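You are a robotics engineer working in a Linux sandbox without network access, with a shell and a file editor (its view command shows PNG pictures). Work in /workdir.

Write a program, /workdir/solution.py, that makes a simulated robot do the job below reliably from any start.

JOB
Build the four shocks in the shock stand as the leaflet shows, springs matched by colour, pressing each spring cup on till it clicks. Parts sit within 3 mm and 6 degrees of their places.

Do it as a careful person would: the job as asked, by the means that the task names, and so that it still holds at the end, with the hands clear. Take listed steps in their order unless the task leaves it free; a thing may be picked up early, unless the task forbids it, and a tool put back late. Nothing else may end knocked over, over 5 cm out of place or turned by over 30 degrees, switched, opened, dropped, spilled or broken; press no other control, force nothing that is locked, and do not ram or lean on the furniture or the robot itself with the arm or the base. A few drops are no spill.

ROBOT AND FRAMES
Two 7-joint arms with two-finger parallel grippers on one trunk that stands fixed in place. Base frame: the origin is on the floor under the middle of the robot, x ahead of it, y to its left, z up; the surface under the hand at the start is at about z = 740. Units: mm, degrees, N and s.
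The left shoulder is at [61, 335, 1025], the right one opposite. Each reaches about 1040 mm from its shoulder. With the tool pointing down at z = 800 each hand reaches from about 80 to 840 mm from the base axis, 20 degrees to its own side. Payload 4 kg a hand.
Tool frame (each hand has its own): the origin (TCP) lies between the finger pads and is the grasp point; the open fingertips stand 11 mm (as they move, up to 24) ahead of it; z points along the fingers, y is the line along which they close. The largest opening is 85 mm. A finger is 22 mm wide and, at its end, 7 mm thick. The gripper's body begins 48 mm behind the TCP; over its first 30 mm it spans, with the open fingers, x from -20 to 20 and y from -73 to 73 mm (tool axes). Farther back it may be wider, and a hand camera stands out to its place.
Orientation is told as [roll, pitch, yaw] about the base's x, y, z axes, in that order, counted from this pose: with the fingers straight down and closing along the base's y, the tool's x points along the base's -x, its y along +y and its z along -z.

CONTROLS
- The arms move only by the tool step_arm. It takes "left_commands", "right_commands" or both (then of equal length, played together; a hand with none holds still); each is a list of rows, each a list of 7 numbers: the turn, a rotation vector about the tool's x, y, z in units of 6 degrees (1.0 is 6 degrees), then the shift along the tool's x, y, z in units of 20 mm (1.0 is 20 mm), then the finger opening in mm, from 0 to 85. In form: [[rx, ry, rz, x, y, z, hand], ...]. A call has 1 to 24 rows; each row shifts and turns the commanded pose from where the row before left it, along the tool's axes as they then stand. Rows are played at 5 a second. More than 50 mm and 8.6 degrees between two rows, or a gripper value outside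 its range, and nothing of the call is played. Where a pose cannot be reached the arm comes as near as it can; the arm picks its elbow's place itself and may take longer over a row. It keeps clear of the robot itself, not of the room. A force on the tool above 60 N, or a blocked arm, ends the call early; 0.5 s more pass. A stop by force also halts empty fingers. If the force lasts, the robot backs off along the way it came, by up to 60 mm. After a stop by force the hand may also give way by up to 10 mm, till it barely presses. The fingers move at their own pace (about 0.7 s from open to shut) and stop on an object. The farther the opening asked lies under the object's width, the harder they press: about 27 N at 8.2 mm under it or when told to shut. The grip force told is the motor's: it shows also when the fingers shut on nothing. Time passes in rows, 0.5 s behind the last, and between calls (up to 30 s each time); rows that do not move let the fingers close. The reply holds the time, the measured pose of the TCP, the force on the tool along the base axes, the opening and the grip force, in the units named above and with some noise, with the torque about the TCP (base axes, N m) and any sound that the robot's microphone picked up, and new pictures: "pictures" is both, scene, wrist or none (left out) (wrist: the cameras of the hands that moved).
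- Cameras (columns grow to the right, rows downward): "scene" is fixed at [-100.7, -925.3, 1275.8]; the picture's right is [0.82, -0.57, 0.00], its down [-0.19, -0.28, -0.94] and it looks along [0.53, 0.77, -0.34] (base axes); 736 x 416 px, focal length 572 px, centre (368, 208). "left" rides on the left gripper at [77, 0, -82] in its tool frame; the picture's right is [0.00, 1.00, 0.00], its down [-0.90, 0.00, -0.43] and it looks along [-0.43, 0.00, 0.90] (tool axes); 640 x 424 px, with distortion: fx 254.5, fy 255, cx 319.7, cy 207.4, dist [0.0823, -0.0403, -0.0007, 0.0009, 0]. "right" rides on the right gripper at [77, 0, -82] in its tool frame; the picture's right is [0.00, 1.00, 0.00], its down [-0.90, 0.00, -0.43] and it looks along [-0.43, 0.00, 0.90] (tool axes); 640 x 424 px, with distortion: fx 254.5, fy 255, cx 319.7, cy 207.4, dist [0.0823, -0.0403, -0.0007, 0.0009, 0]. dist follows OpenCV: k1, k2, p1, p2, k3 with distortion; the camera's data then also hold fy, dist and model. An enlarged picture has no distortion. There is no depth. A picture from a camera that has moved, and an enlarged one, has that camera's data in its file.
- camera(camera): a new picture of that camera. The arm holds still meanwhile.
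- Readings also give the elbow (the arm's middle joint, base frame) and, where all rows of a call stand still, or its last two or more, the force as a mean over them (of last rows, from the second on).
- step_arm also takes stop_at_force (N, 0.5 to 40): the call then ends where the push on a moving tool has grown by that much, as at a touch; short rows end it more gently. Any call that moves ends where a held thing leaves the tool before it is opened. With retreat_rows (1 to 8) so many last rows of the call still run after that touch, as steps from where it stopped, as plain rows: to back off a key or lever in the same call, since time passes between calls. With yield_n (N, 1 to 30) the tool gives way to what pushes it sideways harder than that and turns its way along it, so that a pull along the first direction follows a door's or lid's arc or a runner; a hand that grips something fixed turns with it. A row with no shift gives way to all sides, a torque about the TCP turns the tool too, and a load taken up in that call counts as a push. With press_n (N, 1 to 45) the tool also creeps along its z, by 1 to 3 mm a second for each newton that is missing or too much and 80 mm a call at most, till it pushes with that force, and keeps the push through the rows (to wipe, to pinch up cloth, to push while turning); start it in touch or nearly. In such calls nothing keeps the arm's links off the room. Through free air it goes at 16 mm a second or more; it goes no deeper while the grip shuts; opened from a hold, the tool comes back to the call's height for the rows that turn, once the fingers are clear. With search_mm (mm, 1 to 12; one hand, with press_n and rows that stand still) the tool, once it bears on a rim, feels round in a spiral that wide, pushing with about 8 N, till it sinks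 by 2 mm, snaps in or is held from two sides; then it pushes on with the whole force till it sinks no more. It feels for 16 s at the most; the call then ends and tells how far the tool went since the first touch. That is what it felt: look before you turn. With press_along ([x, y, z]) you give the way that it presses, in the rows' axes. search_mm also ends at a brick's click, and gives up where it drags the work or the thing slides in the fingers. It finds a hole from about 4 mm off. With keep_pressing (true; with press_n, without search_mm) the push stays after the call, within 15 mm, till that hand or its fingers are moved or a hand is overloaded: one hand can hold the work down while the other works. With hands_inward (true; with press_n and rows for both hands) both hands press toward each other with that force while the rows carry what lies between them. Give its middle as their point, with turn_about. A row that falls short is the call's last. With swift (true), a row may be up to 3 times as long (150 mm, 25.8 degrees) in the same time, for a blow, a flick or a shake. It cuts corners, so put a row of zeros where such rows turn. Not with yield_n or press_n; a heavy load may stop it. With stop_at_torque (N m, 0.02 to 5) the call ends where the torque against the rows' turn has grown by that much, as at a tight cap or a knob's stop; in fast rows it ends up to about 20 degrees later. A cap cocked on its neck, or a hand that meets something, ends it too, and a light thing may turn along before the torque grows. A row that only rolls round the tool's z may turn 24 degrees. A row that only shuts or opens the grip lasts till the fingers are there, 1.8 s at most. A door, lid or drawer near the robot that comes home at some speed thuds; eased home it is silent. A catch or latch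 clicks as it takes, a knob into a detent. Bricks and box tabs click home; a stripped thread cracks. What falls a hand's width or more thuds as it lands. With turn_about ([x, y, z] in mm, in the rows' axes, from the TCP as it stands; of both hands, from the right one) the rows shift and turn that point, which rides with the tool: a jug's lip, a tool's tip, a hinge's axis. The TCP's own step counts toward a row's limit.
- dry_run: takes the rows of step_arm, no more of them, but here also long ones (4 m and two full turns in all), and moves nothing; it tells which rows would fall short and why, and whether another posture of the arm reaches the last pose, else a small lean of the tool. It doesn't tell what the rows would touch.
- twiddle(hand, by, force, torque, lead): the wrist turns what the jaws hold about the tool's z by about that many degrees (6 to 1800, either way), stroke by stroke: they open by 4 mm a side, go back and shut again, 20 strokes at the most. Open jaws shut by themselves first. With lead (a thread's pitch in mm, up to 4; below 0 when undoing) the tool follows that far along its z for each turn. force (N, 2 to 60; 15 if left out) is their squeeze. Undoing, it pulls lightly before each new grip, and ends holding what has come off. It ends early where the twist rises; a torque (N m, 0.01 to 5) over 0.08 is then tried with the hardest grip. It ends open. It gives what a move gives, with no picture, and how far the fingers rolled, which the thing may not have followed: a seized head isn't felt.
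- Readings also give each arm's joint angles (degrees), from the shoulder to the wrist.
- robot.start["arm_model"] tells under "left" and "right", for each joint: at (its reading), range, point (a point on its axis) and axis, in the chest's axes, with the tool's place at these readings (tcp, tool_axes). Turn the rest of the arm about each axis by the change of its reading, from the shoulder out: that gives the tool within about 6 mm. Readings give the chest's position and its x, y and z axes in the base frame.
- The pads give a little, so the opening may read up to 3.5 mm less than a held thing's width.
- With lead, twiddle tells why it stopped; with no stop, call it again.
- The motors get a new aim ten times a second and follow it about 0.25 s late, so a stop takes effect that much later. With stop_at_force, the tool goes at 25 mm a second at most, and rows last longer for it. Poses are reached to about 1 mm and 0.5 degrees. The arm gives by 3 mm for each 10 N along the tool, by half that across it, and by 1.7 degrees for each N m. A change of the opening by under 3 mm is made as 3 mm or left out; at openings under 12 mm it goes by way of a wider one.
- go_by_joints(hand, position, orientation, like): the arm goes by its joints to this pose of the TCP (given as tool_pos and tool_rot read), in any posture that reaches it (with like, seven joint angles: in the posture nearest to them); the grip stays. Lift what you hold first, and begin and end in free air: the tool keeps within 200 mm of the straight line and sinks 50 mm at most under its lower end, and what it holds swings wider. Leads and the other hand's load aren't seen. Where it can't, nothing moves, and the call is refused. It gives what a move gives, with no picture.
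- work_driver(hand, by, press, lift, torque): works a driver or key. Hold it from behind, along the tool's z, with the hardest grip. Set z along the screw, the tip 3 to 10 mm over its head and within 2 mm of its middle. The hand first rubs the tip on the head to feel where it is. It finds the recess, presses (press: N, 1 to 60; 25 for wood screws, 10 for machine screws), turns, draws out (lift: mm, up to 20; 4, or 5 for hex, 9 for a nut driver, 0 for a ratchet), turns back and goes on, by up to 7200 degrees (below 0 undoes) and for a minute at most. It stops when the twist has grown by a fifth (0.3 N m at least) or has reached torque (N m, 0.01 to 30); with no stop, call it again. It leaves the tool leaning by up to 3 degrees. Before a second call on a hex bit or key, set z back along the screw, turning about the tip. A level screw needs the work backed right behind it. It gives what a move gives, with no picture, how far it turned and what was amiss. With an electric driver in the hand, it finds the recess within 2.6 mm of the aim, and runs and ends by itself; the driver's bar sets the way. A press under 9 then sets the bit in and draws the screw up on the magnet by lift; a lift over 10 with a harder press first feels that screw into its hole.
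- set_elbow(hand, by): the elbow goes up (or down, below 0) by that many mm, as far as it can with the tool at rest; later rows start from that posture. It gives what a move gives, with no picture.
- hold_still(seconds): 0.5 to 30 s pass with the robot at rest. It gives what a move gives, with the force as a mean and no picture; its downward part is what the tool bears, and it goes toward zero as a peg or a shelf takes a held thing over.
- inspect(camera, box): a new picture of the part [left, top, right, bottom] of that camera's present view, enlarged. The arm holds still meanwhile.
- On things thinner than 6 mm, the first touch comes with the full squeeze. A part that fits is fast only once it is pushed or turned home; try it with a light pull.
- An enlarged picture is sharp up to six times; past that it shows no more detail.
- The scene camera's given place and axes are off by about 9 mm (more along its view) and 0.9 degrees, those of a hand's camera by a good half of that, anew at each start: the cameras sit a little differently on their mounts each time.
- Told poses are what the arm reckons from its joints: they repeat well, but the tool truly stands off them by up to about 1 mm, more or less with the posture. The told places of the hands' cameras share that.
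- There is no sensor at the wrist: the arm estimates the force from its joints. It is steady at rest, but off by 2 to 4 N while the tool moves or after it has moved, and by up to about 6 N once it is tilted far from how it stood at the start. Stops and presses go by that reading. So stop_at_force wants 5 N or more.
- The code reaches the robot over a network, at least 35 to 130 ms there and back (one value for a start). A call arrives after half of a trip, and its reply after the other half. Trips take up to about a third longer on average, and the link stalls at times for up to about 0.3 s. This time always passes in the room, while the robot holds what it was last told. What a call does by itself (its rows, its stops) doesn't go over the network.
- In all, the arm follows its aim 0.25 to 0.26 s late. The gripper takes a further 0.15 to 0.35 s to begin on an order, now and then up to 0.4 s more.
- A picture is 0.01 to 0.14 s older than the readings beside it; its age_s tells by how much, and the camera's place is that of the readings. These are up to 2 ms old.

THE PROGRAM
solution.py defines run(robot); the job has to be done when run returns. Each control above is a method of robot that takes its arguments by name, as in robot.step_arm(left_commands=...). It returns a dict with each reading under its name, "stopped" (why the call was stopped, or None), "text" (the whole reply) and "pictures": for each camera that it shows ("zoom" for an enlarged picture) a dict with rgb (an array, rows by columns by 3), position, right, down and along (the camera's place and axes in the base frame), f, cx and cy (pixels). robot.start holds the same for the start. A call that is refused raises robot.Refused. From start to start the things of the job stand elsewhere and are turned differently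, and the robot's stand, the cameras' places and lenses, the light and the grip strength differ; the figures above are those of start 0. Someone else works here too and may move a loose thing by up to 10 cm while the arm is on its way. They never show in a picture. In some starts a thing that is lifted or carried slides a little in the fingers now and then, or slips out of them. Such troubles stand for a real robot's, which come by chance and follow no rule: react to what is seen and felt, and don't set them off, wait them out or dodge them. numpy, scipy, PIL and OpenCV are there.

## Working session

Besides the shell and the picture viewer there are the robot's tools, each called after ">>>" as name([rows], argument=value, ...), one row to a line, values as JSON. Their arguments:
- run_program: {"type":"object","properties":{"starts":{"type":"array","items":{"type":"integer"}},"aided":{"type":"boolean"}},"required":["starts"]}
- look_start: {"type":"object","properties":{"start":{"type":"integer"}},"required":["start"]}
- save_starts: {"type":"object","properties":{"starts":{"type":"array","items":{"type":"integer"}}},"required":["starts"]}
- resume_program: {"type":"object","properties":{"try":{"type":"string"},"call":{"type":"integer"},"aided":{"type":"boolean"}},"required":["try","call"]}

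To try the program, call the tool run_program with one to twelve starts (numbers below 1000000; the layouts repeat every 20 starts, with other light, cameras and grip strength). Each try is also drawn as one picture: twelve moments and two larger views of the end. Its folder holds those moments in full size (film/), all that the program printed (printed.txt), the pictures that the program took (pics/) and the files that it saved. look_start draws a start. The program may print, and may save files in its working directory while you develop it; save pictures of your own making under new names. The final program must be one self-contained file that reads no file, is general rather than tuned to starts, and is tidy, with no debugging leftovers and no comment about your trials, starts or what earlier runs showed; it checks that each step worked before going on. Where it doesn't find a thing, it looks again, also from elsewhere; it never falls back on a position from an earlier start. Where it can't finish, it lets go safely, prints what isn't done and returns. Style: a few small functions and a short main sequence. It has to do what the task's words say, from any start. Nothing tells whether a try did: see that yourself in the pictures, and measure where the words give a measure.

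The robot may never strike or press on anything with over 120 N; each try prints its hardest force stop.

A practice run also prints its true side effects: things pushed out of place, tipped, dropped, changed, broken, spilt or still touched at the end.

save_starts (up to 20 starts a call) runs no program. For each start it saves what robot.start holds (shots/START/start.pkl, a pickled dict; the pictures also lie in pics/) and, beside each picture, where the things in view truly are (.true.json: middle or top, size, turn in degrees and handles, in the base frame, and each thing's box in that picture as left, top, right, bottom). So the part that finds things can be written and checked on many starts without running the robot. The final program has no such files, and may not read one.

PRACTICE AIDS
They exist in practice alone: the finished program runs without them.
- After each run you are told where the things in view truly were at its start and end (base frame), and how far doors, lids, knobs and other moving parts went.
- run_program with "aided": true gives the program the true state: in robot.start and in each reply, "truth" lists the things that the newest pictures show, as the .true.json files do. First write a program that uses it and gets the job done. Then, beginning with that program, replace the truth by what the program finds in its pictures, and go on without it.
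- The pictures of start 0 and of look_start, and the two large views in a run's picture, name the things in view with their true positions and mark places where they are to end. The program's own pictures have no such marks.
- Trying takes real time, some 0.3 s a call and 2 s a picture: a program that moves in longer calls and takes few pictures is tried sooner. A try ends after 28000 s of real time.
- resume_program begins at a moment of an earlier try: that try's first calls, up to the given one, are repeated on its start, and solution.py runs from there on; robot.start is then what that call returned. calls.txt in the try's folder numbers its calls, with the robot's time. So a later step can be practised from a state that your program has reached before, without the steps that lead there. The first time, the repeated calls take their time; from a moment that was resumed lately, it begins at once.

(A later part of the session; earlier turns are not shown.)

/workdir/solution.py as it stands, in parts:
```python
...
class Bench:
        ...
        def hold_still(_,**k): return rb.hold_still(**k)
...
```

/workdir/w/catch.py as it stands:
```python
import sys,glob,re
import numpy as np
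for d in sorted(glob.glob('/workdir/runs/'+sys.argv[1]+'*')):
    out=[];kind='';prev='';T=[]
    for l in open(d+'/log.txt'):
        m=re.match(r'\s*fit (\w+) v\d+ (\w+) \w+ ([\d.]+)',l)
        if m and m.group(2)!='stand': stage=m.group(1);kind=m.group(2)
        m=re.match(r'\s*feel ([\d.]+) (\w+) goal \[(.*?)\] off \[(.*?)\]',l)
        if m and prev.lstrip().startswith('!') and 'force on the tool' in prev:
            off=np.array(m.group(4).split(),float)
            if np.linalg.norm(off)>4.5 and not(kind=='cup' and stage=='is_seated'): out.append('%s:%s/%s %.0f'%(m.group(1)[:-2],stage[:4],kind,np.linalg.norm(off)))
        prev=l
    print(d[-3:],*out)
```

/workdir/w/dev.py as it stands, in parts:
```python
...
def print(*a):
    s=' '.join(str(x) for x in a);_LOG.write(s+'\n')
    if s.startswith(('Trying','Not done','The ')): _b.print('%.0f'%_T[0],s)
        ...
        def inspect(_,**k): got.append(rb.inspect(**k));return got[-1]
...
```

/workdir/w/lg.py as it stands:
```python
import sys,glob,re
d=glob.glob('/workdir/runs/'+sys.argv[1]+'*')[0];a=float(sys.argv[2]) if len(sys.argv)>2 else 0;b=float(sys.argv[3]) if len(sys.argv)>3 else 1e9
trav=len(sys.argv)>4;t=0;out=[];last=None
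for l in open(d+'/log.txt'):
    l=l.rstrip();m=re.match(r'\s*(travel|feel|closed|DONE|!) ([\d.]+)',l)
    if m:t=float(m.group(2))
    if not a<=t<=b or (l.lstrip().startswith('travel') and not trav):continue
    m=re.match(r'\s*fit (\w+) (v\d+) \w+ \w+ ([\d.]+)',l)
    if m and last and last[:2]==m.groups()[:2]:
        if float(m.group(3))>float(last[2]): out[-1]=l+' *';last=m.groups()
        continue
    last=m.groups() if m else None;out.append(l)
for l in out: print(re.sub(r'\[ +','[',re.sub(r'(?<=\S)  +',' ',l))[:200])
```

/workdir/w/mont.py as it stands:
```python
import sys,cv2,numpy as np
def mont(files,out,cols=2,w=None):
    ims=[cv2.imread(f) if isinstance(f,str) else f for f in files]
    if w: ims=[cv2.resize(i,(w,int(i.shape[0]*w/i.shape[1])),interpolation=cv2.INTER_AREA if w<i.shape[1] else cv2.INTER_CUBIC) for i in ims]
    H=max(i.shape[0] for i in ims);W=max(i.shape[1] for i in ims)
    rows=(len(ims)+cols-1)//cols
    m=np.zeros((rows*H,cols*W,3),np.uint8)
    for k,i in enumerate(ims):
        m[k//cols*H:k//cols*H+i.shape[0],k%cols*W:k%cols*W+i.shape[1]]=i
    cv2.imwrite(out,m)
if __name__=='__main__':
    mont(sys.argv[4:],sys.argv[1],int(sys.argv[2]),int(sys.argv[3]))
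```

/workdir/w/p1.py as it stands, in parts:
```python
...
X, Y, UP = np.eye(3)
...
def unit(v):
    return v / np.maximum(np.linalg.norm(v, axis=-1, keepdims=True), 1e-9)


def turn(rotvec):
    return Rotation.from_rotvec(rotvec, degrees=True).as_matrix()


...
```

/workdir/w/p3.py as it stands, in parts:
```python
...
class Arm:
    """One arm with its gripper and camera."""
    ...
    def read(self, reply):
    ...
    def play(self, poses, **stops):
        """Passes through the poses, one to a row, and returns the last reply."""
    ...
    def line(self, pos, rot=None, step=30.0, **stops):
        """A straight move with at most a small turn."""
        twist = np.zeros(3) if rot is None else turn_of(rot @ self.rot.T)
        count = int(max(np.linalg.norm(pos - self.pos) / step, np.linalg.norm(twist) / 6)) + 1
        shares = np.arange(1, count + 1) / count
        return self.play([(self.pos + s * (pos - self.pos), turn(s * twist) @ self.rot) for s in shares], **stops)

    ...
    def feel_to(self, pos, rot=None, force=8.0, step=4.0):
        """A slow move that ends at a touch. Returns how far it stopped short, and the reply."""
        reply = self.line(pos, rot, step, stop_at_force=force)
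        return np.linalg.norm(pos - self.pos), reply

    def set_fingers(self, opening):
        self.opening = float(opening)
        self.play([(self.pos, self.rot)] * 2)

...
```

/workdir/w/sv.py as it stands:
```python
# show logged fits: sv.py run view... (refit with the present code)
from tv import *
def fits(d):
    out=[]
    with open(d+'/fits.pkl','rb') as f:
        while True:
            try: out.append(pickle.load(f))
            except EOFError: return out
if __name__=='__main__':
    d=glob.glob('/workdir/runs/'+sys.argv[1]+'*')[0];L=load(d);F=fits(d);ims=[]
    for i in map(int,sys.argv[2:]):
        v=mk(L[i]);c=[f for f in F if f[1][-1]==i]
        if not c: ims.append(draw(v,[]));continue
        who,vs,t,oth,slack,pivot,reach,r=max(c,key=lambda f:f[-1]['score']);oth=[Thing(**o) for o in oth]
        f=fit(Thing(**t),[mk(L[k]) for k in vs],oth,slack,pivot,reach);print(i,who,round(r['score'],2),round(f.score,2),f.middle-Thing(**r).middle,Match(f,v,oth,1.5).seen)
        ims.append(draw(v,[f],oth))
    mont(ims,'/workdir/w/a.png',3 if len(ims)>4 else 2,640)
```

```bash
cd /workdir; grep -n "!" runs/016_start204/log.txt | cut -c1-230; python3 w/lg.py 016_start203 895 1045 | cut -c1-200; python3 w/catch.py 016
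```

```text
580:     ! 730.8 right [505.8  12.  874.3] F 2.5 w 12.1 stopped in row 14 (right hand): the force on the tool changed by as much as was asked; the commanded pose now lies on the row's line, as far along as  
588:     ! 754.8 right [504.6  12.  873.2] F 2.8 w 9.2 stopped in row 1 (right hand): the force on the tool passed its limit at 60 N (the readings are from after the stop); the commanded pose is now the me snap
634:     ! 811.6 right [473.   43.8 872.7] F 3.1 w 12.1 stopped in row 14 (right hand): the force on the tool changed by as much as was asked; the commanded pose now lies on the row's line, as far along as  snap
680:     ! 867.5 right [443.4  75.7 890.5] F 19.1 w 12.1  snap
726:     ! 925.2 right [412.1 108.8 890.7] F 1.9 w 12.1 stopped in row 14 (right hand): the force on the tool changed by as much as was asked; the commanded pose now lies on the row's line, as far along as  snap
DONE 895.0 cup 22.0
  scan [490.4 -279.4 755. ] 85 v95 cpu 0.4
      cup dark 0.96 at [490.4 -279.3 751.6] ax [0 0 100]
  pick right cup dark 0.96 at [490.4 -279.3 751.6] ax [0 0 100] heldax [0. 0. -100.] yaw 178 cpu 0.5
    feel 909.0 right goal [490.4 -279.3 820.6] off [0.2 0.8 -0.3] F -0.6
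    fit pick v97 cup dark 0.96 at [490.4 -279.5 751.3] ax [0 0 100] moved [-0. -0.2 -0.3] 0.1
    feel 911.5 right goal [490.4 -279.5 805.3] off [-0.1 -0.6 0.7] F -0.2
    feel 913.8 right goal [490.4 -279.5 770.3] off [-0.6 0. -0.9] F -0.7
  closed 916.0 right 25.5 F -0.4 grip 25.7
    fit renew_stand v98 stand both 0.82 at [533.9 -7.7 757. ] ax [0 0 100] moved [-0.2 0.2 0. ] 0.0
    fit measure_held v99 cup dark 0.30 at [570.3 -66.9 908.8] ax [-1 37 93] moved [0.8 -2.1 1. ] 5.8 *
Trying again: the cup is not seen in the fingers.
    fit renew_stand v100 stand both 0.82 at [534.1 -7.8 757. ] ax [0 0 100] moved [0.2 -0.1 0. ] 0.0
    fit measure_held v101 cup dark 0.34 at [570. -64.9 913.9] ax [1 36 93] moved [0.6 0. -0.2] 5.4 *
Trying again: the cup is not seen in the fingers.
    fit renew_stand v102 stand both 0.82 at [534. -8. 757.] ax [0 0 100] moved [-0.1 -0.2 0. ] 0.0
    fit measure_held v103 cup dark 0.34 at [569.7 -67.1 909.8] ax [-1 37 93] moved [1. -2.3 0.7] 5.4 *
Trying again: the cup is not seen in the fingers.
    fit renew_stand v104 stand both 0.80 at [533.9 -8. 757. ] ax [0 0 100] moved [-0.1 0. 0. ] 0.0
    fit measure_held v105 cup dark 0.32 at [569.6 -65.7 912.5] ax [0 35 94] moved [0.7 -0.3 -0.8] 4.9 *
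Trying again: the cup is not seen in the fingers.
    feel 948.8 right goal [360. -301. 765.8] off [1.4 0.3 -0.6] F -0.2
  scan [361.4 -301.1 755. ] 85 v106 cpu 1.7
      cup dark 0.98 at [367.4 -304.3 745.3] ax [0 0 100]
  pick right cup dark 0.98 at [367.4 -304.3 745.3] ax [0 0 100] heldax [0. 0. -100.] yaw 177 cpu 0.5
    feel 967.5 right goal [367.4 -304.3 814.4] off [-0. -0.1 0.2] F 0.1
    fit pick v108 cup dark 0.96 at [367.1 -304.3 745.3] ax [0 0 100] moved [-0.3 0. -0. ] 0.3
    feel 970.0 right goal [367.1 -304.3 799.3] off [-0.2 0.2 0.1] F -1.1
    feel 972.3 right goal [367.1 -304.3 764.3] off [-0.4 0.3 0.4] F -1.5
Trying again: the fingers did not close on the cup.
  scan [367.6 -304.5 755. ] 85 v109 cpu 3.0
      cup dark 0.96 at [422.9 -226.5 744.9] ax [0 0 100]
  scan [422.9 -226.5 755. ] 85 v111 cpu 0.4
      cup dark 0.98 at [423.1 -226.4 746.2] ax [0 0 100]
  pick right cup dark 0.98 at [423.1 -226.4 746.2] ax [0 0 100] heldax [0. 0. -100.] yaw -176 cpu 0.5
    feel 1001.4 right goal [423.1 -226.4 815.2] off [0.1 -0.3 -0.1] F -0.3
    fit pick v113 cup dark 0.96 at [423.4 -226.6 745.8] ax [0 0 100] moved [0.3 -0.1 -0.4] 0.1
    feel 1003.9 right goal [423.4 -226.6 799.8] off [-0.5 0.3 0.6] F 0.2
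    feel 1006.2 right goal [423.4 -226.6 764.8] off [-0.2 -0.1 -0.7] F -0.2
  closed 1008.3 right 24.8 F -1.0 grip 26.2
    fit renew_stand v114 stand both 0.80 at [533.8 -8. 757. ] ax [0 0 100] moved [-0.1 -0. 0. ] 0.0
    fit measure_held v115 cup dark 0.89 at [568.7 -63.9 909.7] ax [1 -4 100] moved [0.5 -0.6 -4.1] 6.2 *
    feel 1023.6 right goal [568. -62.9 878.8] off [0.5 -0.2 1.2] F -0.7
    fit is_seated v116 cup dark 0.94 at [568. -64.2 859.9] ax [-1 0 100] moved [-0.7 -0.1 0.3] 0.6
    feel 1031.0 right goal [568.7 -64.1 898.7] off [0.8 0.5 -0.3] F -0.2
     ! 1035.6 right [569. -63.2 890.5] F 17.7 w 12.0 snap
    feel 1035.6 right goal [568.7 -64.1 878. ] off [0.3 0.9 12.5] F 17.7
DONE 1039.8 cup 66.0
200
201
202
203
204
205
206
207
208
209
210
211
```

```bash
cd /workdir && python3 w/lg.py 016_start204 700 770 1 | cut -c1-260; grep -n "75[2-6]\.\|73[0-3]\." runs/016_start204/calls.txt | cut -c1-300 | head; cd w; python3 sv.py 016_start203 99 101 103 115
```

```text
  closed 701.7 right 25.2 F 0.1 grip 30.8
        travel 706.2 right [502. 11.2 927.8] w114 D603 lean0 q [51 40 25 73 -16 70 77]
    fit renew_stand v75 stand both 0.81 at [457.2 58.6 757. ] ax [0 0 100] moved [0.4 -0.3 0. ] 0.0
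    fit measure_held v76 cup dark 0.84 at [502. 10.4 908.3] ax [0 2 100] moved [0.3 0.1 -1.1] 14.8 *
    feel 716.5 right goal [501.7 11.4 861.5] off [0.5 0.4 1.7] F 4.0
    fit is_seated v77 cup dark 0.92 at [501.8 10.6 842. ] ax [-5 0 100] moved [-0.7 0.1 0.3] 3.0
        travel 723.0 right [502.5 10.5 916.3] w114 D598 lean0 q [51 41 24 74 -17 68 78]
    feel 725.4 right goal [502.5 10.5 880.7] off [-0.6 -0.5 -0.9] F 1.4
     ! 730.8 right [505.8 12. 874.3] F 2.5 w 12.1 stopped in row 14 (right hand): the force on the tool changed by as much as was asked; the commanded pose now lies on the row's line, as far along as
    feel 730.8 right goal [502.5 10.5 860. ] off [3.3 1.5 14.3] F 2.5
    feel 735.6 right goal [502.5 10.5 856. ] off [1.8 1.2 17.6] F 27.4
    fit is_seated v78 cup dark 0.92 at [502.2 10.5 842. ] ax [-4 0 100] moved [-0.3 0. 0.3] 2.4
        travel 742.4 right [502.5 10.5 916.3] w114 D598 lean0 q [50 41 24 74 -16 68 77]
    feel 745.1 right goal [502.5 10.5 880.7] off [-1.1 -0.3 -0.8] F 1.8
    feel 750.1 right goal [502.5 10.5 860. ] off [3. 1.7 14.5] F 20.5
    feel 754.2 right goal [502.5 10.5 856. ] off [3. 1.4 18.1] F 37.5
     ! 754.8 right [504.6 12. 873.2] F 2.8 w 9.2 stopped in row 1 (right hand): the force on the tool passed its limit at 60 N (the readings are from after the stop); the commanded pose is now the me 
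DONE 758.2 cup -66.0
        travel 760.7 right [472.1 -326. 916.3] w91 D460 lean0 q [23 24 31 106 -15 55 105]
        travel 763.1 right [362.1 -326. 916.3] w91 D365 lean0 q [28 10 31 124 -7 47 98]
  scan [432.1 -284. 755. ] 85 v79 cpu 2.1
      cup dark 0.92 at [412.6 -231.8 752.1] ax [0 0 100]
      cup dark 0.92 at [432.2 -284.2 751.8] ax [0 0 100]
  pick right cup dark 0.92 at [432.2 -284.2 751.8] ax [0 0 100] heldax [0. 0. -100.] yaw -117 cpu 0.5
        travel 768.4 right [432.2 -284.2 916.3] w124 D428 lean0 q [34 20 36 112 -14 53 71]
384:384 730.8 s step_arm
385:385 731.6 s step_arm
398:398 754.2 s step_arm
399:399 754.8 s step_arm
400:400 756.2 s step_arm
99 measure_held 0.3 0.3 [0. 0. 0.] 124
101 measure_held 0.34 0.34 [0. 0. 0.] 111
103 measure_held 0.34 0.34 [0. 0. 0.] 123
115 measure_held 0.89 0.89 [0. 0. 0.] 125
```

View /workdir/w/a.png

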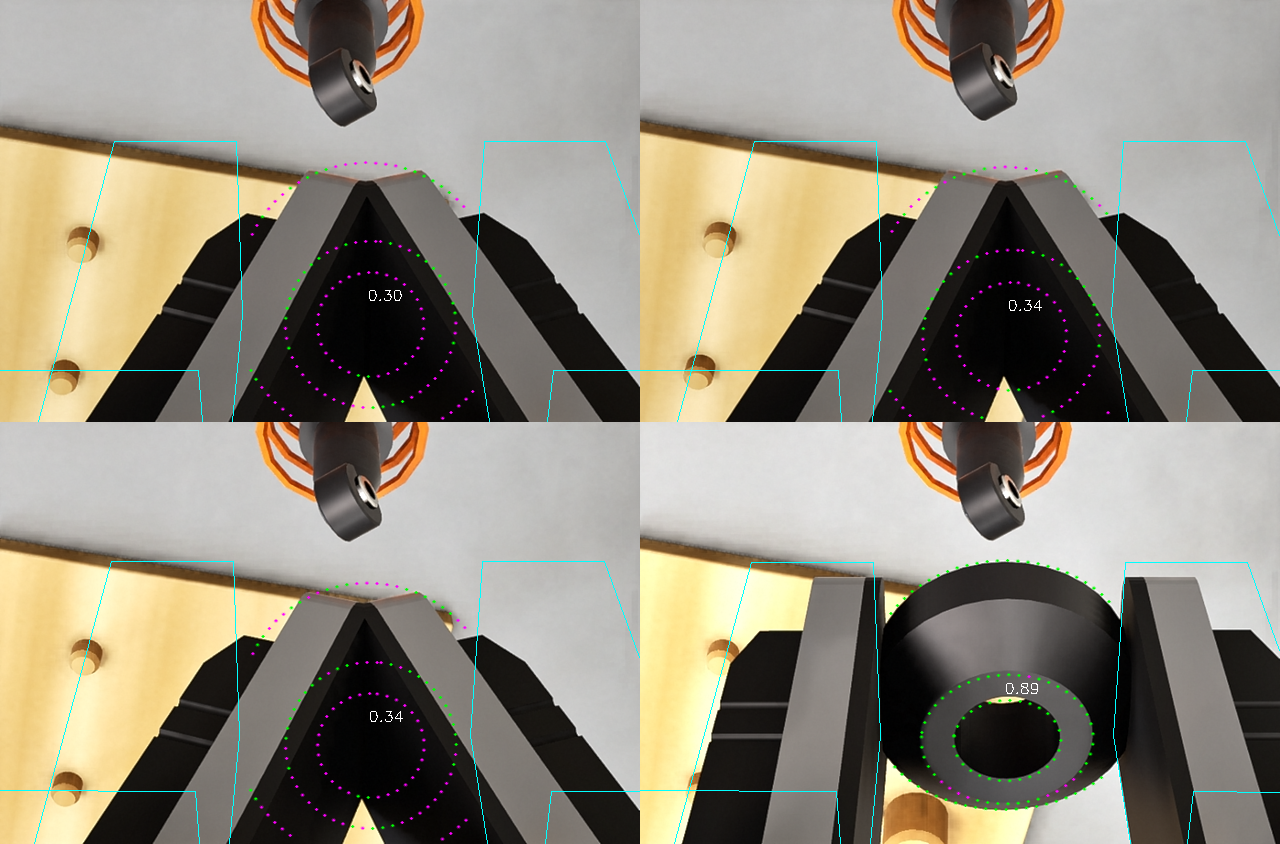

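```bash
cd /workdir && cat > w/press.py <<'E'
import glob,re,sys
import numpy as np
num=r'[-\d.]+'
def vec(s): return np.array([float(x) for x in re.findall(num,s)])
R=[]
for f in sorted(sum((glob.glob(f'/workdir/runs/{p}*/log.txt') for p in sys.argv[1:]),[])):
    L=open(f).read().split('\n');tr=None;seat=None;cur=[]
    for i,l in enumerate(L):
        if 'fit is_seated' in l and 'cup' in l: seat=l;cur=cur
        if l.lstrip().startswith('travel'): tr=l
        m=re.match(r'\s*feel ([\d.]+) (\w+) goal \[(.*?)\] off \[(.*?)\] F ([-\d.]+)',l)
        if m and seat and vec(m.group(4))[2]>9:
            g,o=vec(m.group(3)),vec(m.group(4));sh=np.array([61,335 if m.group(2)=='left' else -335]);d=g[:2]-sh;D=np.linalg.norm(d);d/=D
            w=int(re.search(r' w(\d+)',tr).group(1));ax=vec(re.search(r'ax \[(.*?)\]',seat).group(1))
            snap='snap' in L[i-1] and '!' in L[i-1]
            cur.append('rad %4.1f tan %4.1f z %4.1f F %5.1f %s'%(o[:2]@d,o[:2]@[-d[1],d[0]],o[2],float(m.group(5)),'SNAP' if snap else '-'))
            info=(f.split('/')[3],m.group(2),'D%d w%d'%(D,w),'lean r%2d t%2d'%(ax[:2]@d,ax[:2]@[-d[1],d[0]]));R.append((len(cur),o[:2]@d,o[:2]@[-d[1],d[0]],snap,D,w))
        if l.startswith('DONE'):
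            if len(cur)>1: print(*info,*cur,sep=' | ')
            cur=[];seat=None
R=np.array(R,float);F=R[R[:,0]==1]
print(len(F),'first presses, snapped',F[:,3].sum());print('rad',np.percentile(F[:,1],[0,10,50,90,100]),'tan',np.percentile(F[:,2],[0,10,50,90,100]))
for lo,hi in(250,450),(450,520),(520,580),(580,700):
    k=(F[:,4]>lo)&(F[:,4]<=hi);print(lo,hi,k.sum(),F[k,3].mean().round(2),F[k,1].mean().round(1),F[k,1].std().round(1),F[k,2].mean().round(1))
for lo,hi in(0,75),(75,105),(105,135),(135,165),(165,195),(195,360):
    k=(F[:,5]>lo)&(F[:,5]<=hi)
    if k.any(): print('w',lo,hi,k.sum(),F[k,3].mean().round(2),F[k,1].mean().round(1),F[k,1].std().round(1),F[k,2].mean().round(1))
E
python3 w/press.py 011 014 015 016
```

```text
014_start177 | right | D565 w149 | lean r-5 t-1 | rad  3.4 tan  0.8 z 14.3 F   1.0 - | rad  2.9 tan  1.0 z 16.2 F  24.3 SNAP
015_start125 | right | D572 w154 | lean r-3 t 1 | rad  4.1 tan -1.1 z 14.5 F   1.7 - | rad  2.6 tan  0.3 z 16.5 F  22.3 SNAP
016_start201 | right | D499 w152 | lean r-2 t 0 | rad  0.6 tan  0.9 z 14.9 F   2.9 - | rad  4.2 tan  0.7 z 19.4 F   2.8 - | rad  1.4 tan  0.6 z 15.1 F   1.3 - | rad  3.2 tan  0.5 z 19.5 F   3.7 - | rad  0.9 tan  0.2 z 13.2 F   1.5 SNAP
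016_start204 | right | D560 w114 | lean r-3 t 2 | rad  3.5 tan -0.9 z 14.3 F   2.5 - | rad  2.2 tan -0.2 z 17.6 F  27.4 - | rad  3.4 tan -0.5 z 14.5 F  20.5 - | rad  3.2 tan -0.7 z 18.1 F  37.5 -
016_start211 | right | D478 w176 | lean r-1 t 4 | rad  3.7 tan -1.4 z 15.0 F   1.2 - | rad  2.6 tan -1.1 z 17.3 F   3.5 SNAP
016_start211 | right | D518 w175 | lean r-3 t-3 | rad  3.2 tan -1.4 z 14.7 F   1.0 - | rad  5.9 tan  0.1 z 18.3 F   3.5 - | rad  1.4 tan  0.3 z 14.6 F   0.1 - | rad  3.9 tan -0.3 z 16.6 F  26.6 SNAP
140 first presses, snapped 134.0
rad [-0.0574798   0.75707558  1.52959168  2.94313572  4.06370863] tan [-1.41046962 -0.74774236 -0.04232365  0.65383573  1.45335259]
250 450 13 1.0 1.3 0.8 -0.2
450 520 30 0.9 1.6 0.9 -0.0
520 580 57 0.95 1.7 0.8 -0.0
580 700 40 1.0 1.9 0.7 0.1
w 75 105 13 1.0 1.3 0.6 0.0
w 105 135 27 0.96 1.5 0.7 -0.1
w 135 165 87 0.97 1.8 0.9 0.1
w 165 195 9 0.78 1.5 1.1 -0.5
w 195 360 4 1.0 2.1 0.8 -0.0
```

```bash
cd /workdir && python3 - <<'E'
import re
for run in '016_start201','016_start204','016_start211','014_start177','015_start125':
    L=open(f'runs/{run}/log.txt').read().split('\n');C=[l.split() for l in open(f'runs/{run}/calls.txt') if l[0].isdigit()]
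    for i,l in enumerate(L):
        m=re.match(r'\s*feel ([\d.]+) (\w+) goal \[(.*?)\] off \[(.*?)\] F ([-\d.]+)',l)
        if m and float(m.group(4).split()[2])>9 and 'snap' not in L[i-1]:
            print(run,[c[0] for c in C if abs(float(c[1])-float(m.group(1)))<.06],l.strip())
E
cat > w/presstest.py <<'E'

def run(robot):
    arm=Arm.__new__(Arm);arm.robot=robot;arm.side='right';arm.sign=-1;arm.shoulder=np.array([61,-335,1025.]);arm.clicked=False;arm.held=None;arm.opening=12.
    arm.read(robot.hold_still(seconds=.5));pos,rot=np.array(GOAL),arm.rot
    inward = unit((arm.shoulder - pos) * [1, 1, 0])
    for depth, rub in STEPS:
        if not arm.clicked:
            stroke = [pos - d * UP + max(d, 0) * SLANT * inward for d in np.arange(-6, depth + 1, 1.5)]
            circle = [stroke[-1] + rub * turn(UP * a) @ inward for a in range(0, 361, 45)] if rub else []
            for name,path in ('stroke',stroke),('circle',circle),('back',stroke[::-4]):
                if path:
                    if name!='stroke': arm.pos=last
                    r=arm.play([(p, rot) for p in path], stop_at_force=32);last=path[-1]
                    print(depth,rub,name,np.round(arm.pos-pos,1),'radial %.1f'%-((arm.pos-pos)@inward),r['right_wrist_force'],arm.width,arm.clicked,(r['stopped'] or '')[:60])
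                    if r['stopped']: break
            arm.line(pos + 8 * UP)
E
cat > w/pt.sh <<'E'
cd /workdir; cat w/p1.py w/p2.py w/p3.py w/presstest.py > solution.py; echo "GOAL=$1;SLANT=$2;STEPS=$3" >> solution.py
E
bash w/pt.sh "[502.5,10.5,872.7]" 0.125 "[(13,0),(16,2.5)]"
```

```text
016_start201 ['431'] feel 820.4 right goal [454.  -27.1 859.9] off [-0.1  1.1 14.9] F 2.9
016_start201 ['433'] feel 825.5 right goal [454.  -27.1 855.9] off [ 2.9  3.1 19.4] F 2.8
016_start201 ['443'] feel 839.3 right goal [454.  -27.1 859.9] off [ 0.7  1.3 15.1] F 1.3
016_start201 ['445'] feel 844.2 right goal [454.  -27.1 855.9] off [ 2.2  2.3 19.5] F 3.7
016_start204 ['384'] feel 730.8 right goal [502.5  10.5 860. ] off [ 3.3  1.5 14.3] F 2.5
016_start204 ['386'] feel 735.6 right goal [502.5  10.5 856. ] off [ 1.8  1.2 17.6] F 27.4
016_start204 ['396'] feel 750.1 right goal [502.5  10.5 860. ] off [ 3.   1.7 14.5] F 20.5
016_start204 ['398'] feel 754.2 right goal [502.5  10.5 856. ] off [ 3.   1.4 18.1] F 37.5
016_start211 ['483'] feel 877.8 right goal [401.7   1.  878.1] off [ 3.6  1.6 15. ] F 1.2
016_start211 ['522'] feel 934.5 right goal [443.9  14.1 878.1] off [ 3.3  1.1 14.7] F 1.0
016_start211 ['524'] feel 939.8 right goal [443.9  14.1 874.1] off [ 4.3  4.  18.3] F 3.5
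016_start211 ['534'] feel 952.6 right goal [443.9  14.1 878.1] off [ 0.8  1.2 14.6] F 0.1
014_start177 ['470'] feel 980.6 right goal [452.2  73.6 878. ] off [ 1.8  3.  14.3] F 1.0
015_start125 ['101'] feel 223.5 right goal [ 489.7 -307.6  769.9] off [-0.1 -0.7 36.5] F 4.2
015_start125 ['645'] feel 1385.8 right goal [571.3 -76.2 878.1] off [ 4.1  0.9 14.5] F 1.7
015_start125 ['667'] feel 1482.9 left goal [520.3 -80.1 843.6] off [ 1.4 -0.1 20.4] F -1.8
```

>>> resume_program(try="016_start204", call=383, aided=true)

```text
start 204: the program ran to its end; ended at 741 s after 7 calls; force stops 0; side effects: none; picture: runs/017_start204/film.png
truly, at the start (base frame, mm): shock stand middle [457.0, 59.0, 757.0], turned 133.0 degrees; short shock absorber middle [453.0, 359.0, 764.0], turned 92.0 degrees; long shock absorber middle [464.0, 314.0, 764.0], turned 92.0 degrees; long shock absorber middle [466.0, 268.0, 764.0], turned 92.0 degrees; short shock absorber middle [458.0, 222.0, 764.0], turned 92.0 degrees; long coil spring middle [506.0, -153.0, 782.0], turned -96.0 degrees; short coil spring middle [501.0, -199.0, 773.0], turned -96.0 degrees; short coil spring middle [527.0, -252.0, 773.0], turned -96.0 degrees; long coil spring middle [514.0, -294.0, 782.0], turned -25.0 degrees; spring cup middle [410.0, -132.0, 750.0], turned -145.0 degrees; spring cup middle [462.0, -167.0, 752.0], turned 121.0 degrees; spring cup middle [412.0, -232.0, 752.0], turned 143.0 degrees; spring cup middle [432.0, -284.0, 752.0], turned -96.0 degrees; notched board middle [466.0, 291.0, 752.0], turned -88.0 degrees; leaflet middle [698.0, 73.0, 873.0], turned -92.0 degrees; peg board middle [469.0, -218.0, 751.0], turned -96.0 degrees
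truly, at the end (base frame, mm): shock stand middle [457.0, 59.0, 757.0], turned 133.0 degrees; short shock absorber middle [501.0, 11.0, 806.0], turned -47.0 degrees; long shock absorber middle [442.0, 75.0, 815.0], turned -42.0 degrees; long shock absorber middle [411.0, 107.0, 815.0], turned -45.0 degrees; short shock absorber middle [472.0, 43.0, 806.0], turned -47.0 degrees; long coil spring middle [442.0, 76.0, 820.0], turned -47.0 degrees; short coil spring middle [472.0, 43.0, 811.0], turned -55.0 degrees; short coil spring middle [500.0, 11.0, 811.0], turned -48.0 degrees; long coil spring middle [410.0, 106.0, 820.0], turned 41.0 degrees; spring cup middle [410.0, -132.0, 750.0], turned -145.0 degrees; spring cup middle [501.0, 11.0, 844.0], turned 137.0 degrees; spring cup middle [412.0, -232.0, 752.0], turned 143.0 degrees; spring cup middle [432.0, -284.0, 752.0], turned -96.0 degrees; leaflet middle [698.0, 73.0, 873.0], turned -92.0 degrees; peg board middle [469.0, -218.0, 751.0], turned -96.0 degrees; notched board middle [466.0, 291.0, 752.0], turned -88.0 degrees
13 0 stroke [1.6 1.1 1.1] radial 1.9 [-0.8, -2.5, 23.3] 12.8 False 
13 0 back [-0.2  0.4  5.3] radial 0.1 [-0.2, -1.2, 1.9] 12.4 False 
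16 2.5 stroke [1.8 0.8 1.5] radial 1.9 [-0.4, -2.5, 27.6] 8.8 False 
16 2.5 circle [2.2 0.  2.1] radial 1.7 [0.4, -1.8, 4.3] 12.1 False stopped in row 4 (right hand): the held thing left the tool;
```

```bash
cd /workdir && python3 - <<'E'
s=open('w/presstest.py').read()
s=s.replace("    inward = unit(","""    def show(name):
        r=robot.inspect(camera='right',box=[250,160,390,253]);cv2.imwrite(name+'_h.png',r['pictures']['zoom']['rgb'][:,:,::-1])
        v=(pos-[0,0,25]-[-100.7,-925.3,1275.8])@np.array([[.82,-.57,0],[-.19,-.28,-.94],[.53,.77,-.34]]).T;u=572*v[:2]/v[2]+[368,208]
        q=robot.inspect(camera='scene',box=[int(u[0]-60),int(u[1]-34),int(u[0]+60),int(u[1]+34)]);cv2.imwrite(name+'_s.png',q['pictures']['zoom']['rgb'][:,:,::-1])
        print(name,[(t['name'][:10],t['centre'],t['tilt']) for t in q['truth'] if np.linalg.norm(np.array(t['centre'][:2])-pos[:2])<12])
    show('a')
    inward = unit(""")
s=s.replace("                    if r['stopped']: break\n","                    if r['stopped']: break\n                    if name=='stroke': show('p%d'%depth)\n")
s+="    show('z')\n"
open('w/presstest.py','w').write(s)
E
bash w/pt.sh "[502.5,10.5,872.7]" 0.125 "[(13,0),(16,0)]"
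```

```text
(no output)
```

>>> resume_program(try="016_start204", call=383, aided=true)

```text
start 204: the program ran to its end; ended at 742 s after 15 calls; force stops 0; side effects: none; picture: runs/018_start204/film.png
truly, at the start (base frame, mm): shock stand middle [457.0, 59.0, 757.0], turned 133.0 degrees; short shock absorber middle [453.0, 359.0, 764.0], turned 92.0 degrees; long shock absorber middle [464.0, 314.0, 764.0], turned 92.0 degrees; long shock absorber middle [466.0, 268.0, 764.0], turned 92.0 degrees; short shock absorber middle [458.0, 222.0, 764.0], turned 92.0 degrees; long coil spring middle [506.0, -153.0, 782.0], turned -96.0 degrees; short coil spring middle [501.0, -199.0, 773.0], turned -96.0 degrees; short coil spring middle [527.0, -252.0, 773.0], turned -96.0 degrees; long coil spring middle [514.0, -294.0, 782.0], turned -25.0 degrees; spring cup middle [410.0, -132.0, 750.0], turned -145.0 degrees; spring cup middle [462.0, -167.0, 752.0], turned 121.0 degrees; spring cup middle [412.0, -232.0, 752.0], turned 143.0 degrees; spring cup middle [432.0, -284.0, 752.0], turned -96.0 degrees; notched board middle [466.0, 291.0, 752.0], turned -88.0 degrees; leaflet middle [698.0, 73.0, 873.0], turned -92.0 degrees; peg board middle [469.0, -218.0, 751.0], turned -96.0 degrees
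truly, at the end (base frame, mm): shock stand middle [457.0, 59.0, 757.0], turned 133.0 degrees; short shock absorber middle [501.0, 11.0, 806.0], turned -47.0 degrees; long shock absorber middle [442.0, 75.0, 815.0], turned -42.0 degrees; long shock absorber middle [411.0, 107.0, 815.0], turned -45.0 degrees; short shock absorber middle [472.0, 43.0, 806.0], turned -47.0 degrees; long coil spring middle [442.0, 76.0, 820.0], turned -47.0 degrees; short coil spring middle [472.0, 43.0, 811.0], turned -55.0 degrees; short coil spring middle [501.0, 12.0, 811.0], turned -48.0 degrees; long coil spring middle [410.0, 106.0, 820.0], turned 41.0 degrees; spring cup middle [410.0, -132.0, 750.0], turned -145.0 degrees; spring cup middle [501.0, 11.0, 844.0], turned 137.0 degrees; spring cup middle [412.0, -232.0, 752.0], turned 143.0 degrees; spring cup middle [432.0, -284.0, 752.0], turned -96.0 degrees; leaflet middle [698.0, 73.0, 873.0], turned -92.0 degrees; peg board middle [469.0, -218.0, 751.0], turned -96.0 degrees; notched board middle [466.0, 291.0, 752.0], turned -88.0 degrees
a [('short shoc', [501.0, 11.0, 806.0], 0), ('short coil', [501.0, 12.0, 811.0], 0), ('spring cup', [501.0, 11.0, 844.0], 4)]
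13 0 stroke [1.4 1.1 1.1] radial 1.8 [-0.7, -2.8, 21.8] 12.8 False 
p13 [('short shoc', [502.0, 12.0, 806.0], 1), ('short coil', [501.0, 12.0, 811.0], 1), ('spring cup', [502.0, 12.0, 844.0], 3)]
13 0 back [-0.5 -0.1  5.1] radial -0.5 [0.0, -1.0, 0.6] 11.6 False 
16 0 stroke [1.7 0.5 0.9] radial 1.6 [-1.2, -2.4, 26.1] 12.4 False 
p16 [('short shoc', [502.0, 12.0, 806.0], 1), ('short coil', [501.0, 12.0, 811.0], 1), ('spring cup', [502.0, 12.0, 844.0], 4)]
16 0 back [0.2 0.  2.2] radial 0.2 [1.7, -1.5, 2.8] 11.6 False 
z [('short shoc', [501.0, 11.0, 806.0], 0), ('short coil', [501.0, 12.0, 811.0], 0), ('spring cup', [501.0, 11.0, 844.0], 4)]
```

```bash
cd /workdir/w && python3 -c "
import cv2
from mont import mont
d='/workdir/runs/018_start204/'
mont([cv2.imread(d+n+'.png') for n in('a_h','a_s','p16_h','p16_s')],'/workdir/w/a.png',2,640)"; cd /workdir; python3 - <<'E'
import sys;sys.path.insert(0,'w')
E
```

```text
(no output)
```

View /workdir/w/a.png

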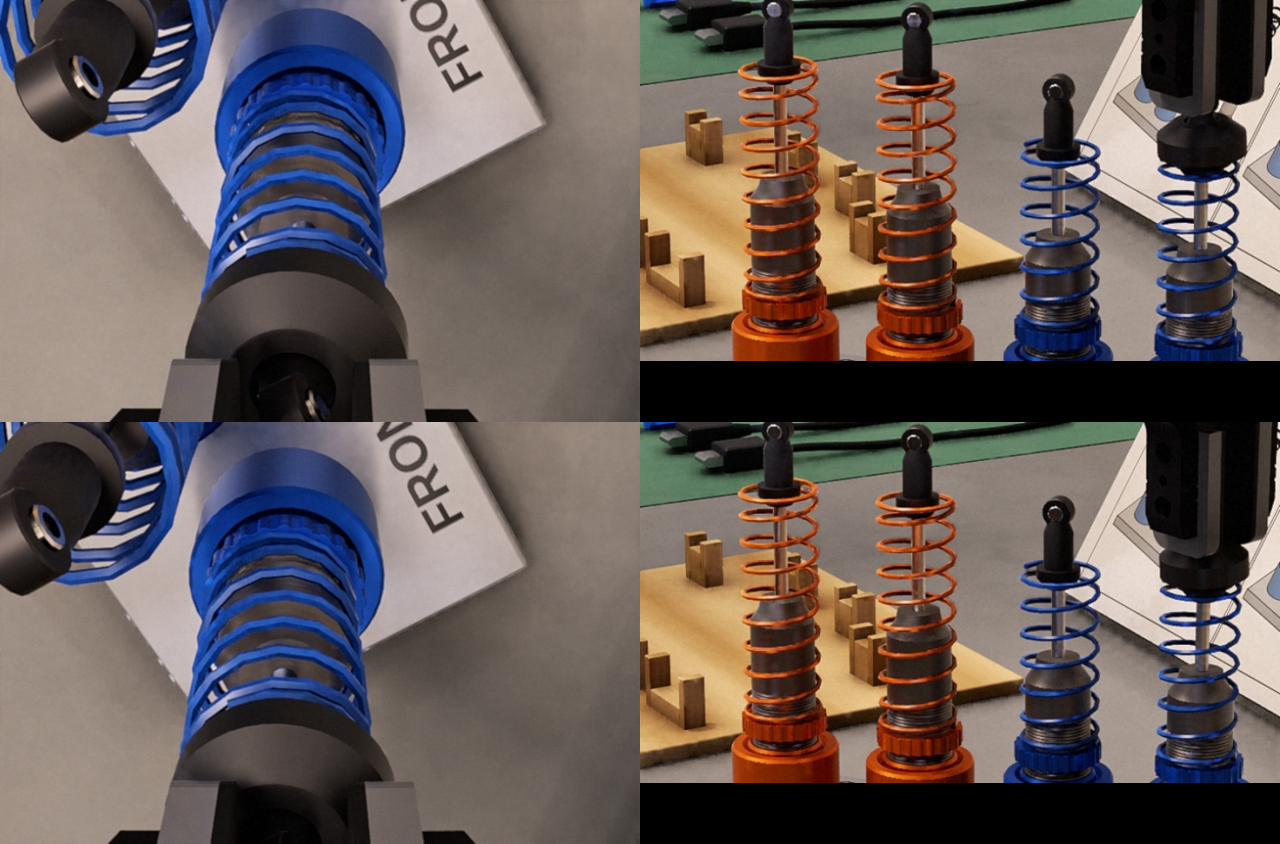

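```bash
cd /workdir && python3 - <<'E'
s='''

def run(robot):
    arm=Arm.__new__(Arm);arm.robot=robot;arm.side='right';arm.sign=-1;arm.shoulder=np.array([61,-335,1025.]);arm.clicked=False;arm.held=None;arm.opening=12.
    arm.read(robot.hold_still(seconds=.5));pos,rot=np.array(GOAL),arm.rot
    inward = unit((arm.shoulder - pos) * [1, 1, 0])
    for depth,a,b in STEPS:
        if not arm.clicked:
            side=a*inward+b*np.cross(UP,inward)
            stroke = [pos - d * UP + np.clip(d/SLANT,0,1) * side for d in np.arange(-6, depth + 1, 1.5)]
            for name,path in ('stroke',stroke),('back',stroke[::-4]):
                    if name!='stroke': arm.pos=last
                    r=arm.play([(p, rot) for p in path], stop_at_force=30);last=path[-1]
                    print(depth,a,b,name,np.round(arm.pos-pos,1),'radial %.1f'%-((arm.pos-pos)@inward),r['right_wrist_force'],arm.width,arm.clicked,(r['stopped'] or '')[:60])
                    if r['stopped']: break
            arm.line(pos + 8 * UP)
'''
open('w/presstest.py','w').write(s)
E
bash w/pt.sh "[502.5,10.5,872.7]" 12 "[(12,7,0),(12,10,0),(12,4,5),(12,4,-5)]"
```

```text
(no output)
```

>>> resume_program(try="016_start204", call=383, aided=true)

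```text
start 204: the program ran to its end; ended at 751 s after 13 calls; force stops 0; side effects: none; picture: runs/019_start204/film.png
truly, at the start (base frame, mm): shock stand middle [457.0, 59.0, 757.0], turned 133.0 degrees; short shock absorber middle [453.0, 359.0, 764.0], turned 92.0 degrees; long shock absorber middle [464.0, 314.0, 764.0], turned 92.0 degrees; long shock absorber middle [466.0, 268.0, 764.0], turned 92.0 degrees; short shock absorber middle [458.0, 222.0, 764.0], turned 92.0 degrees; long coil spring middle [506.0, -153.0, 782.0], turned -96.0 degrees; short coil spring middle [501.0, -199.0, 773.0], turned -96.0 degrees; short coil spring middle [527.0, -252.0, 773.0], turned -96.0 degrees; long coil spring middle [514.0, -294.0, 782.0], turned -25.0 degrees; spring cup middle [410.0, -132.0, 750.0], turned -145.0 degrees; spring cup middle [462.0, -167.0, 752.0], turned 121.0 degrees; spring cup middle [412.0, -232.0, 752.0], turned 143.0 degrees; spring cup middle [432.0, -284.0, 752.0], turned -96.0 degrees; notched board middle [466.0, 291.0, 752.0], turned -88.0 degrees; leaflet middle [698.0, 73.0, 873.0], turned -92.0 degrees; peg board middle [469.0, -218.0, 751.0], turned -96.0 degrees
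truly, at the end (base frame, mm): shock stand middle [457.0, 59.0, 757.0], turned 133.0 degrees; short shock absorber middle [501.0, 11.0, 806.0], turned -47.0 degrees; long shock absorber middle [442.0, 75.0, 815.0], turned -42.0 degrees; long shock absorber middle [411.0, 107.0, 815.0], turned -45.0 degrees; short shock absorber middle [472.0, 43.0, 806.0], turned -47.0 degrees; long coil spring middle [442.0, 76.0, 820.0], turned -47.0 degrees; short coil spring middle [472.0, 43.0, 811.0], turned -55.0 degrees; short coil spring middle [501.0, 11.0, 811.0], turned -49.0 degrees; long coil spring middle [410.0, 106.0, 820.0], turned 41.0 degrees; spring cup middle [410.0, -132.0, 750.0], turned -145.0 degrees; spring cup middle [501.0, 11.0, 844.0], turned 137.0 degrees; spring cup middle [412.0, -232.0, 752.0], turned 143.0 degrees; spring cup middle [432.0, -284.0, 752.0], turned -96.0 degrees; leaflet middle [698.0, 73.0, 873.0], turned -92.0 degrees; peg board middle [469.0, -218.0, 751.0], turned -96.0 degrees; notched board middle [466.0, 291.0, 752.0], turned -88.0 degrees
12 7 0 stroke [-0.8 -0.4  1.2] radial -0.9 [2.3, 0.6, 19.7] 12.4 False 
12 7 0 back [0.7 0.1 6.6] radial 0.6 [0.4, -1.4, 1.5] 12.1 False 
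12 10 0 stroke [-2.8 -3.4  1.7] radial -4.3 [3.0, -0.8, 20.5] 12.8 False 
12 10 0 back [ 0.1 -0.4  6.8] radial -0.2 [1.0, -0.3, 0.6] 12.1 False 
12 4 5 stroke [ 2.8 -4.1  1.8] radial -0.3 [0.6, -0.4, 19.9] 12.4 False 
12 4 5 back [-0.3 -0.1  5.8] radial -0.3 [-0.4, -0.7, 1.1] 12.1 False 
12 4 -5 stroke [-1.6  2.3  1. ] radial 0.2 [2.5, -3.0, 19.6] 12.4 False 
12 4 -5 back [0.2 0.8 6.7] radial 0.7 [0.4, -0.4, 0.9] 12.1 False
```

```bash
cd /workdir && python3 - <<'E'
s=open('w/presstest.py').read()
s=s.replace("""    for depth,a,b in STEPS:
        if not arm.clicked:
""","""    def show(name):
        q=robot.camera(camera='right')
        print(name,[(t['name'][:10],t['centre'],t['tilt']) for t in q['truth'] if np.linalg.norm(np.array(t['centre'][:2])-pos[:2])<12])
    for depth,a,b in STEPS:
        if not arm.clicked:
            arm.set_fingers(36);arm.feel_to(pos-21*UP);arm.set_fingers(0);print('w',arm.width);show('squeezed');arm.set_fingers(36);show('open');arm.line(pos+8*UP);arm.set_fingers(12)
""")
open('w/presstest2.py','w').write(s)
E
sed 's/presstest/presstest2/' w/pt.sh > w/pt2.sh; bash w/pt2.sh "[502.5,10.5,872.7]" 12 "[(12,4,0),(12,4,0)]"
```

```text
(no output)
```

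>>> resume_program(try="016_start204", call=383, aided=true)

```text
start 204: the program ran to its end; ended at 743 s after 12 calls; force stops 0; side effects: none; picture: runs/020_start204/film.png
truly, at the start (base frame, mm): shock stand middle [457.0, 59.0, 757.0], turned 133.0 degrees; short shock absorber middle [453.0, 359.0, 764.0], turned 92.0 degrees; long shock absorber middle [464.0, 314.0, 764.0], turned 92.0 degrees; long shock absorber middle [466.0, 268.0, 764.0], turned 92.0 degrees; short shock absorber middle [458.0, 222.0, 764.0], turned 92.0 degrees; long coil spring middle [506.0, -153.0, 782.0], turned -96.0 degrees; short coil spring middle [501.0, -199.0, 773.0], turned -96.0 degrees; short coil spring middle [527.0, -252.0, 773.0], turned -96.0 degrees; long coil spring middle [514.0, -294.0, 782.0], turned -25.0 degrees; spring cup middle [410.0, -132.0, 750.0], turned -145.0 degrees; spring cup middle [462.0, -167.0, 752.0], turned 121.0 degrees; spring cup middle [412.0, -232.0, 752.0], turned 143.0 degrees; spring cup middle [432.0, -284.0, 752.0], turned -96.0 degrees; notched board middle [466.0, 291.0, 752.0], turned -88.0 degrees; leaflet middle [698.0, 73.0, 873.0], turned -92.0 degrees; peg board middle [469.0, -218.0, 751.0], turned -96.0 degrees
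truly, at the end (base frame, mm): shock stand middle [457.0, 59.0, 757.0], turned 133.0 degrees; short shock absorber middle [501.0, 11.0, 806.0], turned -47.0 degrees; long shock absorber middle [442.0, 75.0, 815.0], turned -42.0 degrees; long shock absorber middle [411.0, 107.0, 815.0], turned -45.0 degrees; short shock absorber middle [472.0, 43.0, 806.0], turned -47.0 degrees; long coil spring middle [442.0, 76.0, 820.0], turned -47.0 degrees; short coil spring middle [472.0, 43.0, 811.0], turned -55.0 degrees; short coil spring middle [501.0, 12.0, 811.0], turned -48.0 degrees; long coil spring middle [410.0, 106.0, 820.0], turned 41.0 degrees; spring cup middle [410.0, -132.0, 750.0], turned -145.0 degrees; spring cup middle [501.0, 11.0, 842.0], turned 139.0 degrees; spring cup middle [412.0, -232.0, 752.0], turned 143.0 degrees; spring cup middle [432.0, -284.0, 752.0], turned -96.0 degrees; leaflet middle [698.0, 73.0, 873.0], turned -92.0 degrees; peg board middle [469.0, -218.0, 751.0], turned -96.0 degrees; notched board middle [466.0, 291.0, 752.0], turned -88.0 degrees
w 24.5
squeezed [('short shoc', [502.0, 11.0, 806.0], 0), ('short coil', [502.0, 12.0, 811.0], 0), ('spring cup', [502.0, 12.0, 844.0], 1)]
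open [('short shoc', [501.0, 11.0, 806.0], 0), ('short coil', [501.0, 12.0, 811.0], 0), ('spring cup', [502.0, 11.0, 843.0], 0)]
12 4 0 stroke [ 0.2 -0.3 -0.1] radial -0.0 [1.0, -1.0, 20.2] 11.6 True 
12 4 0 back [0.7 0.4 5.3] radial 0.8 [-0.2, -1.8, 1.5] 11.6 True
```

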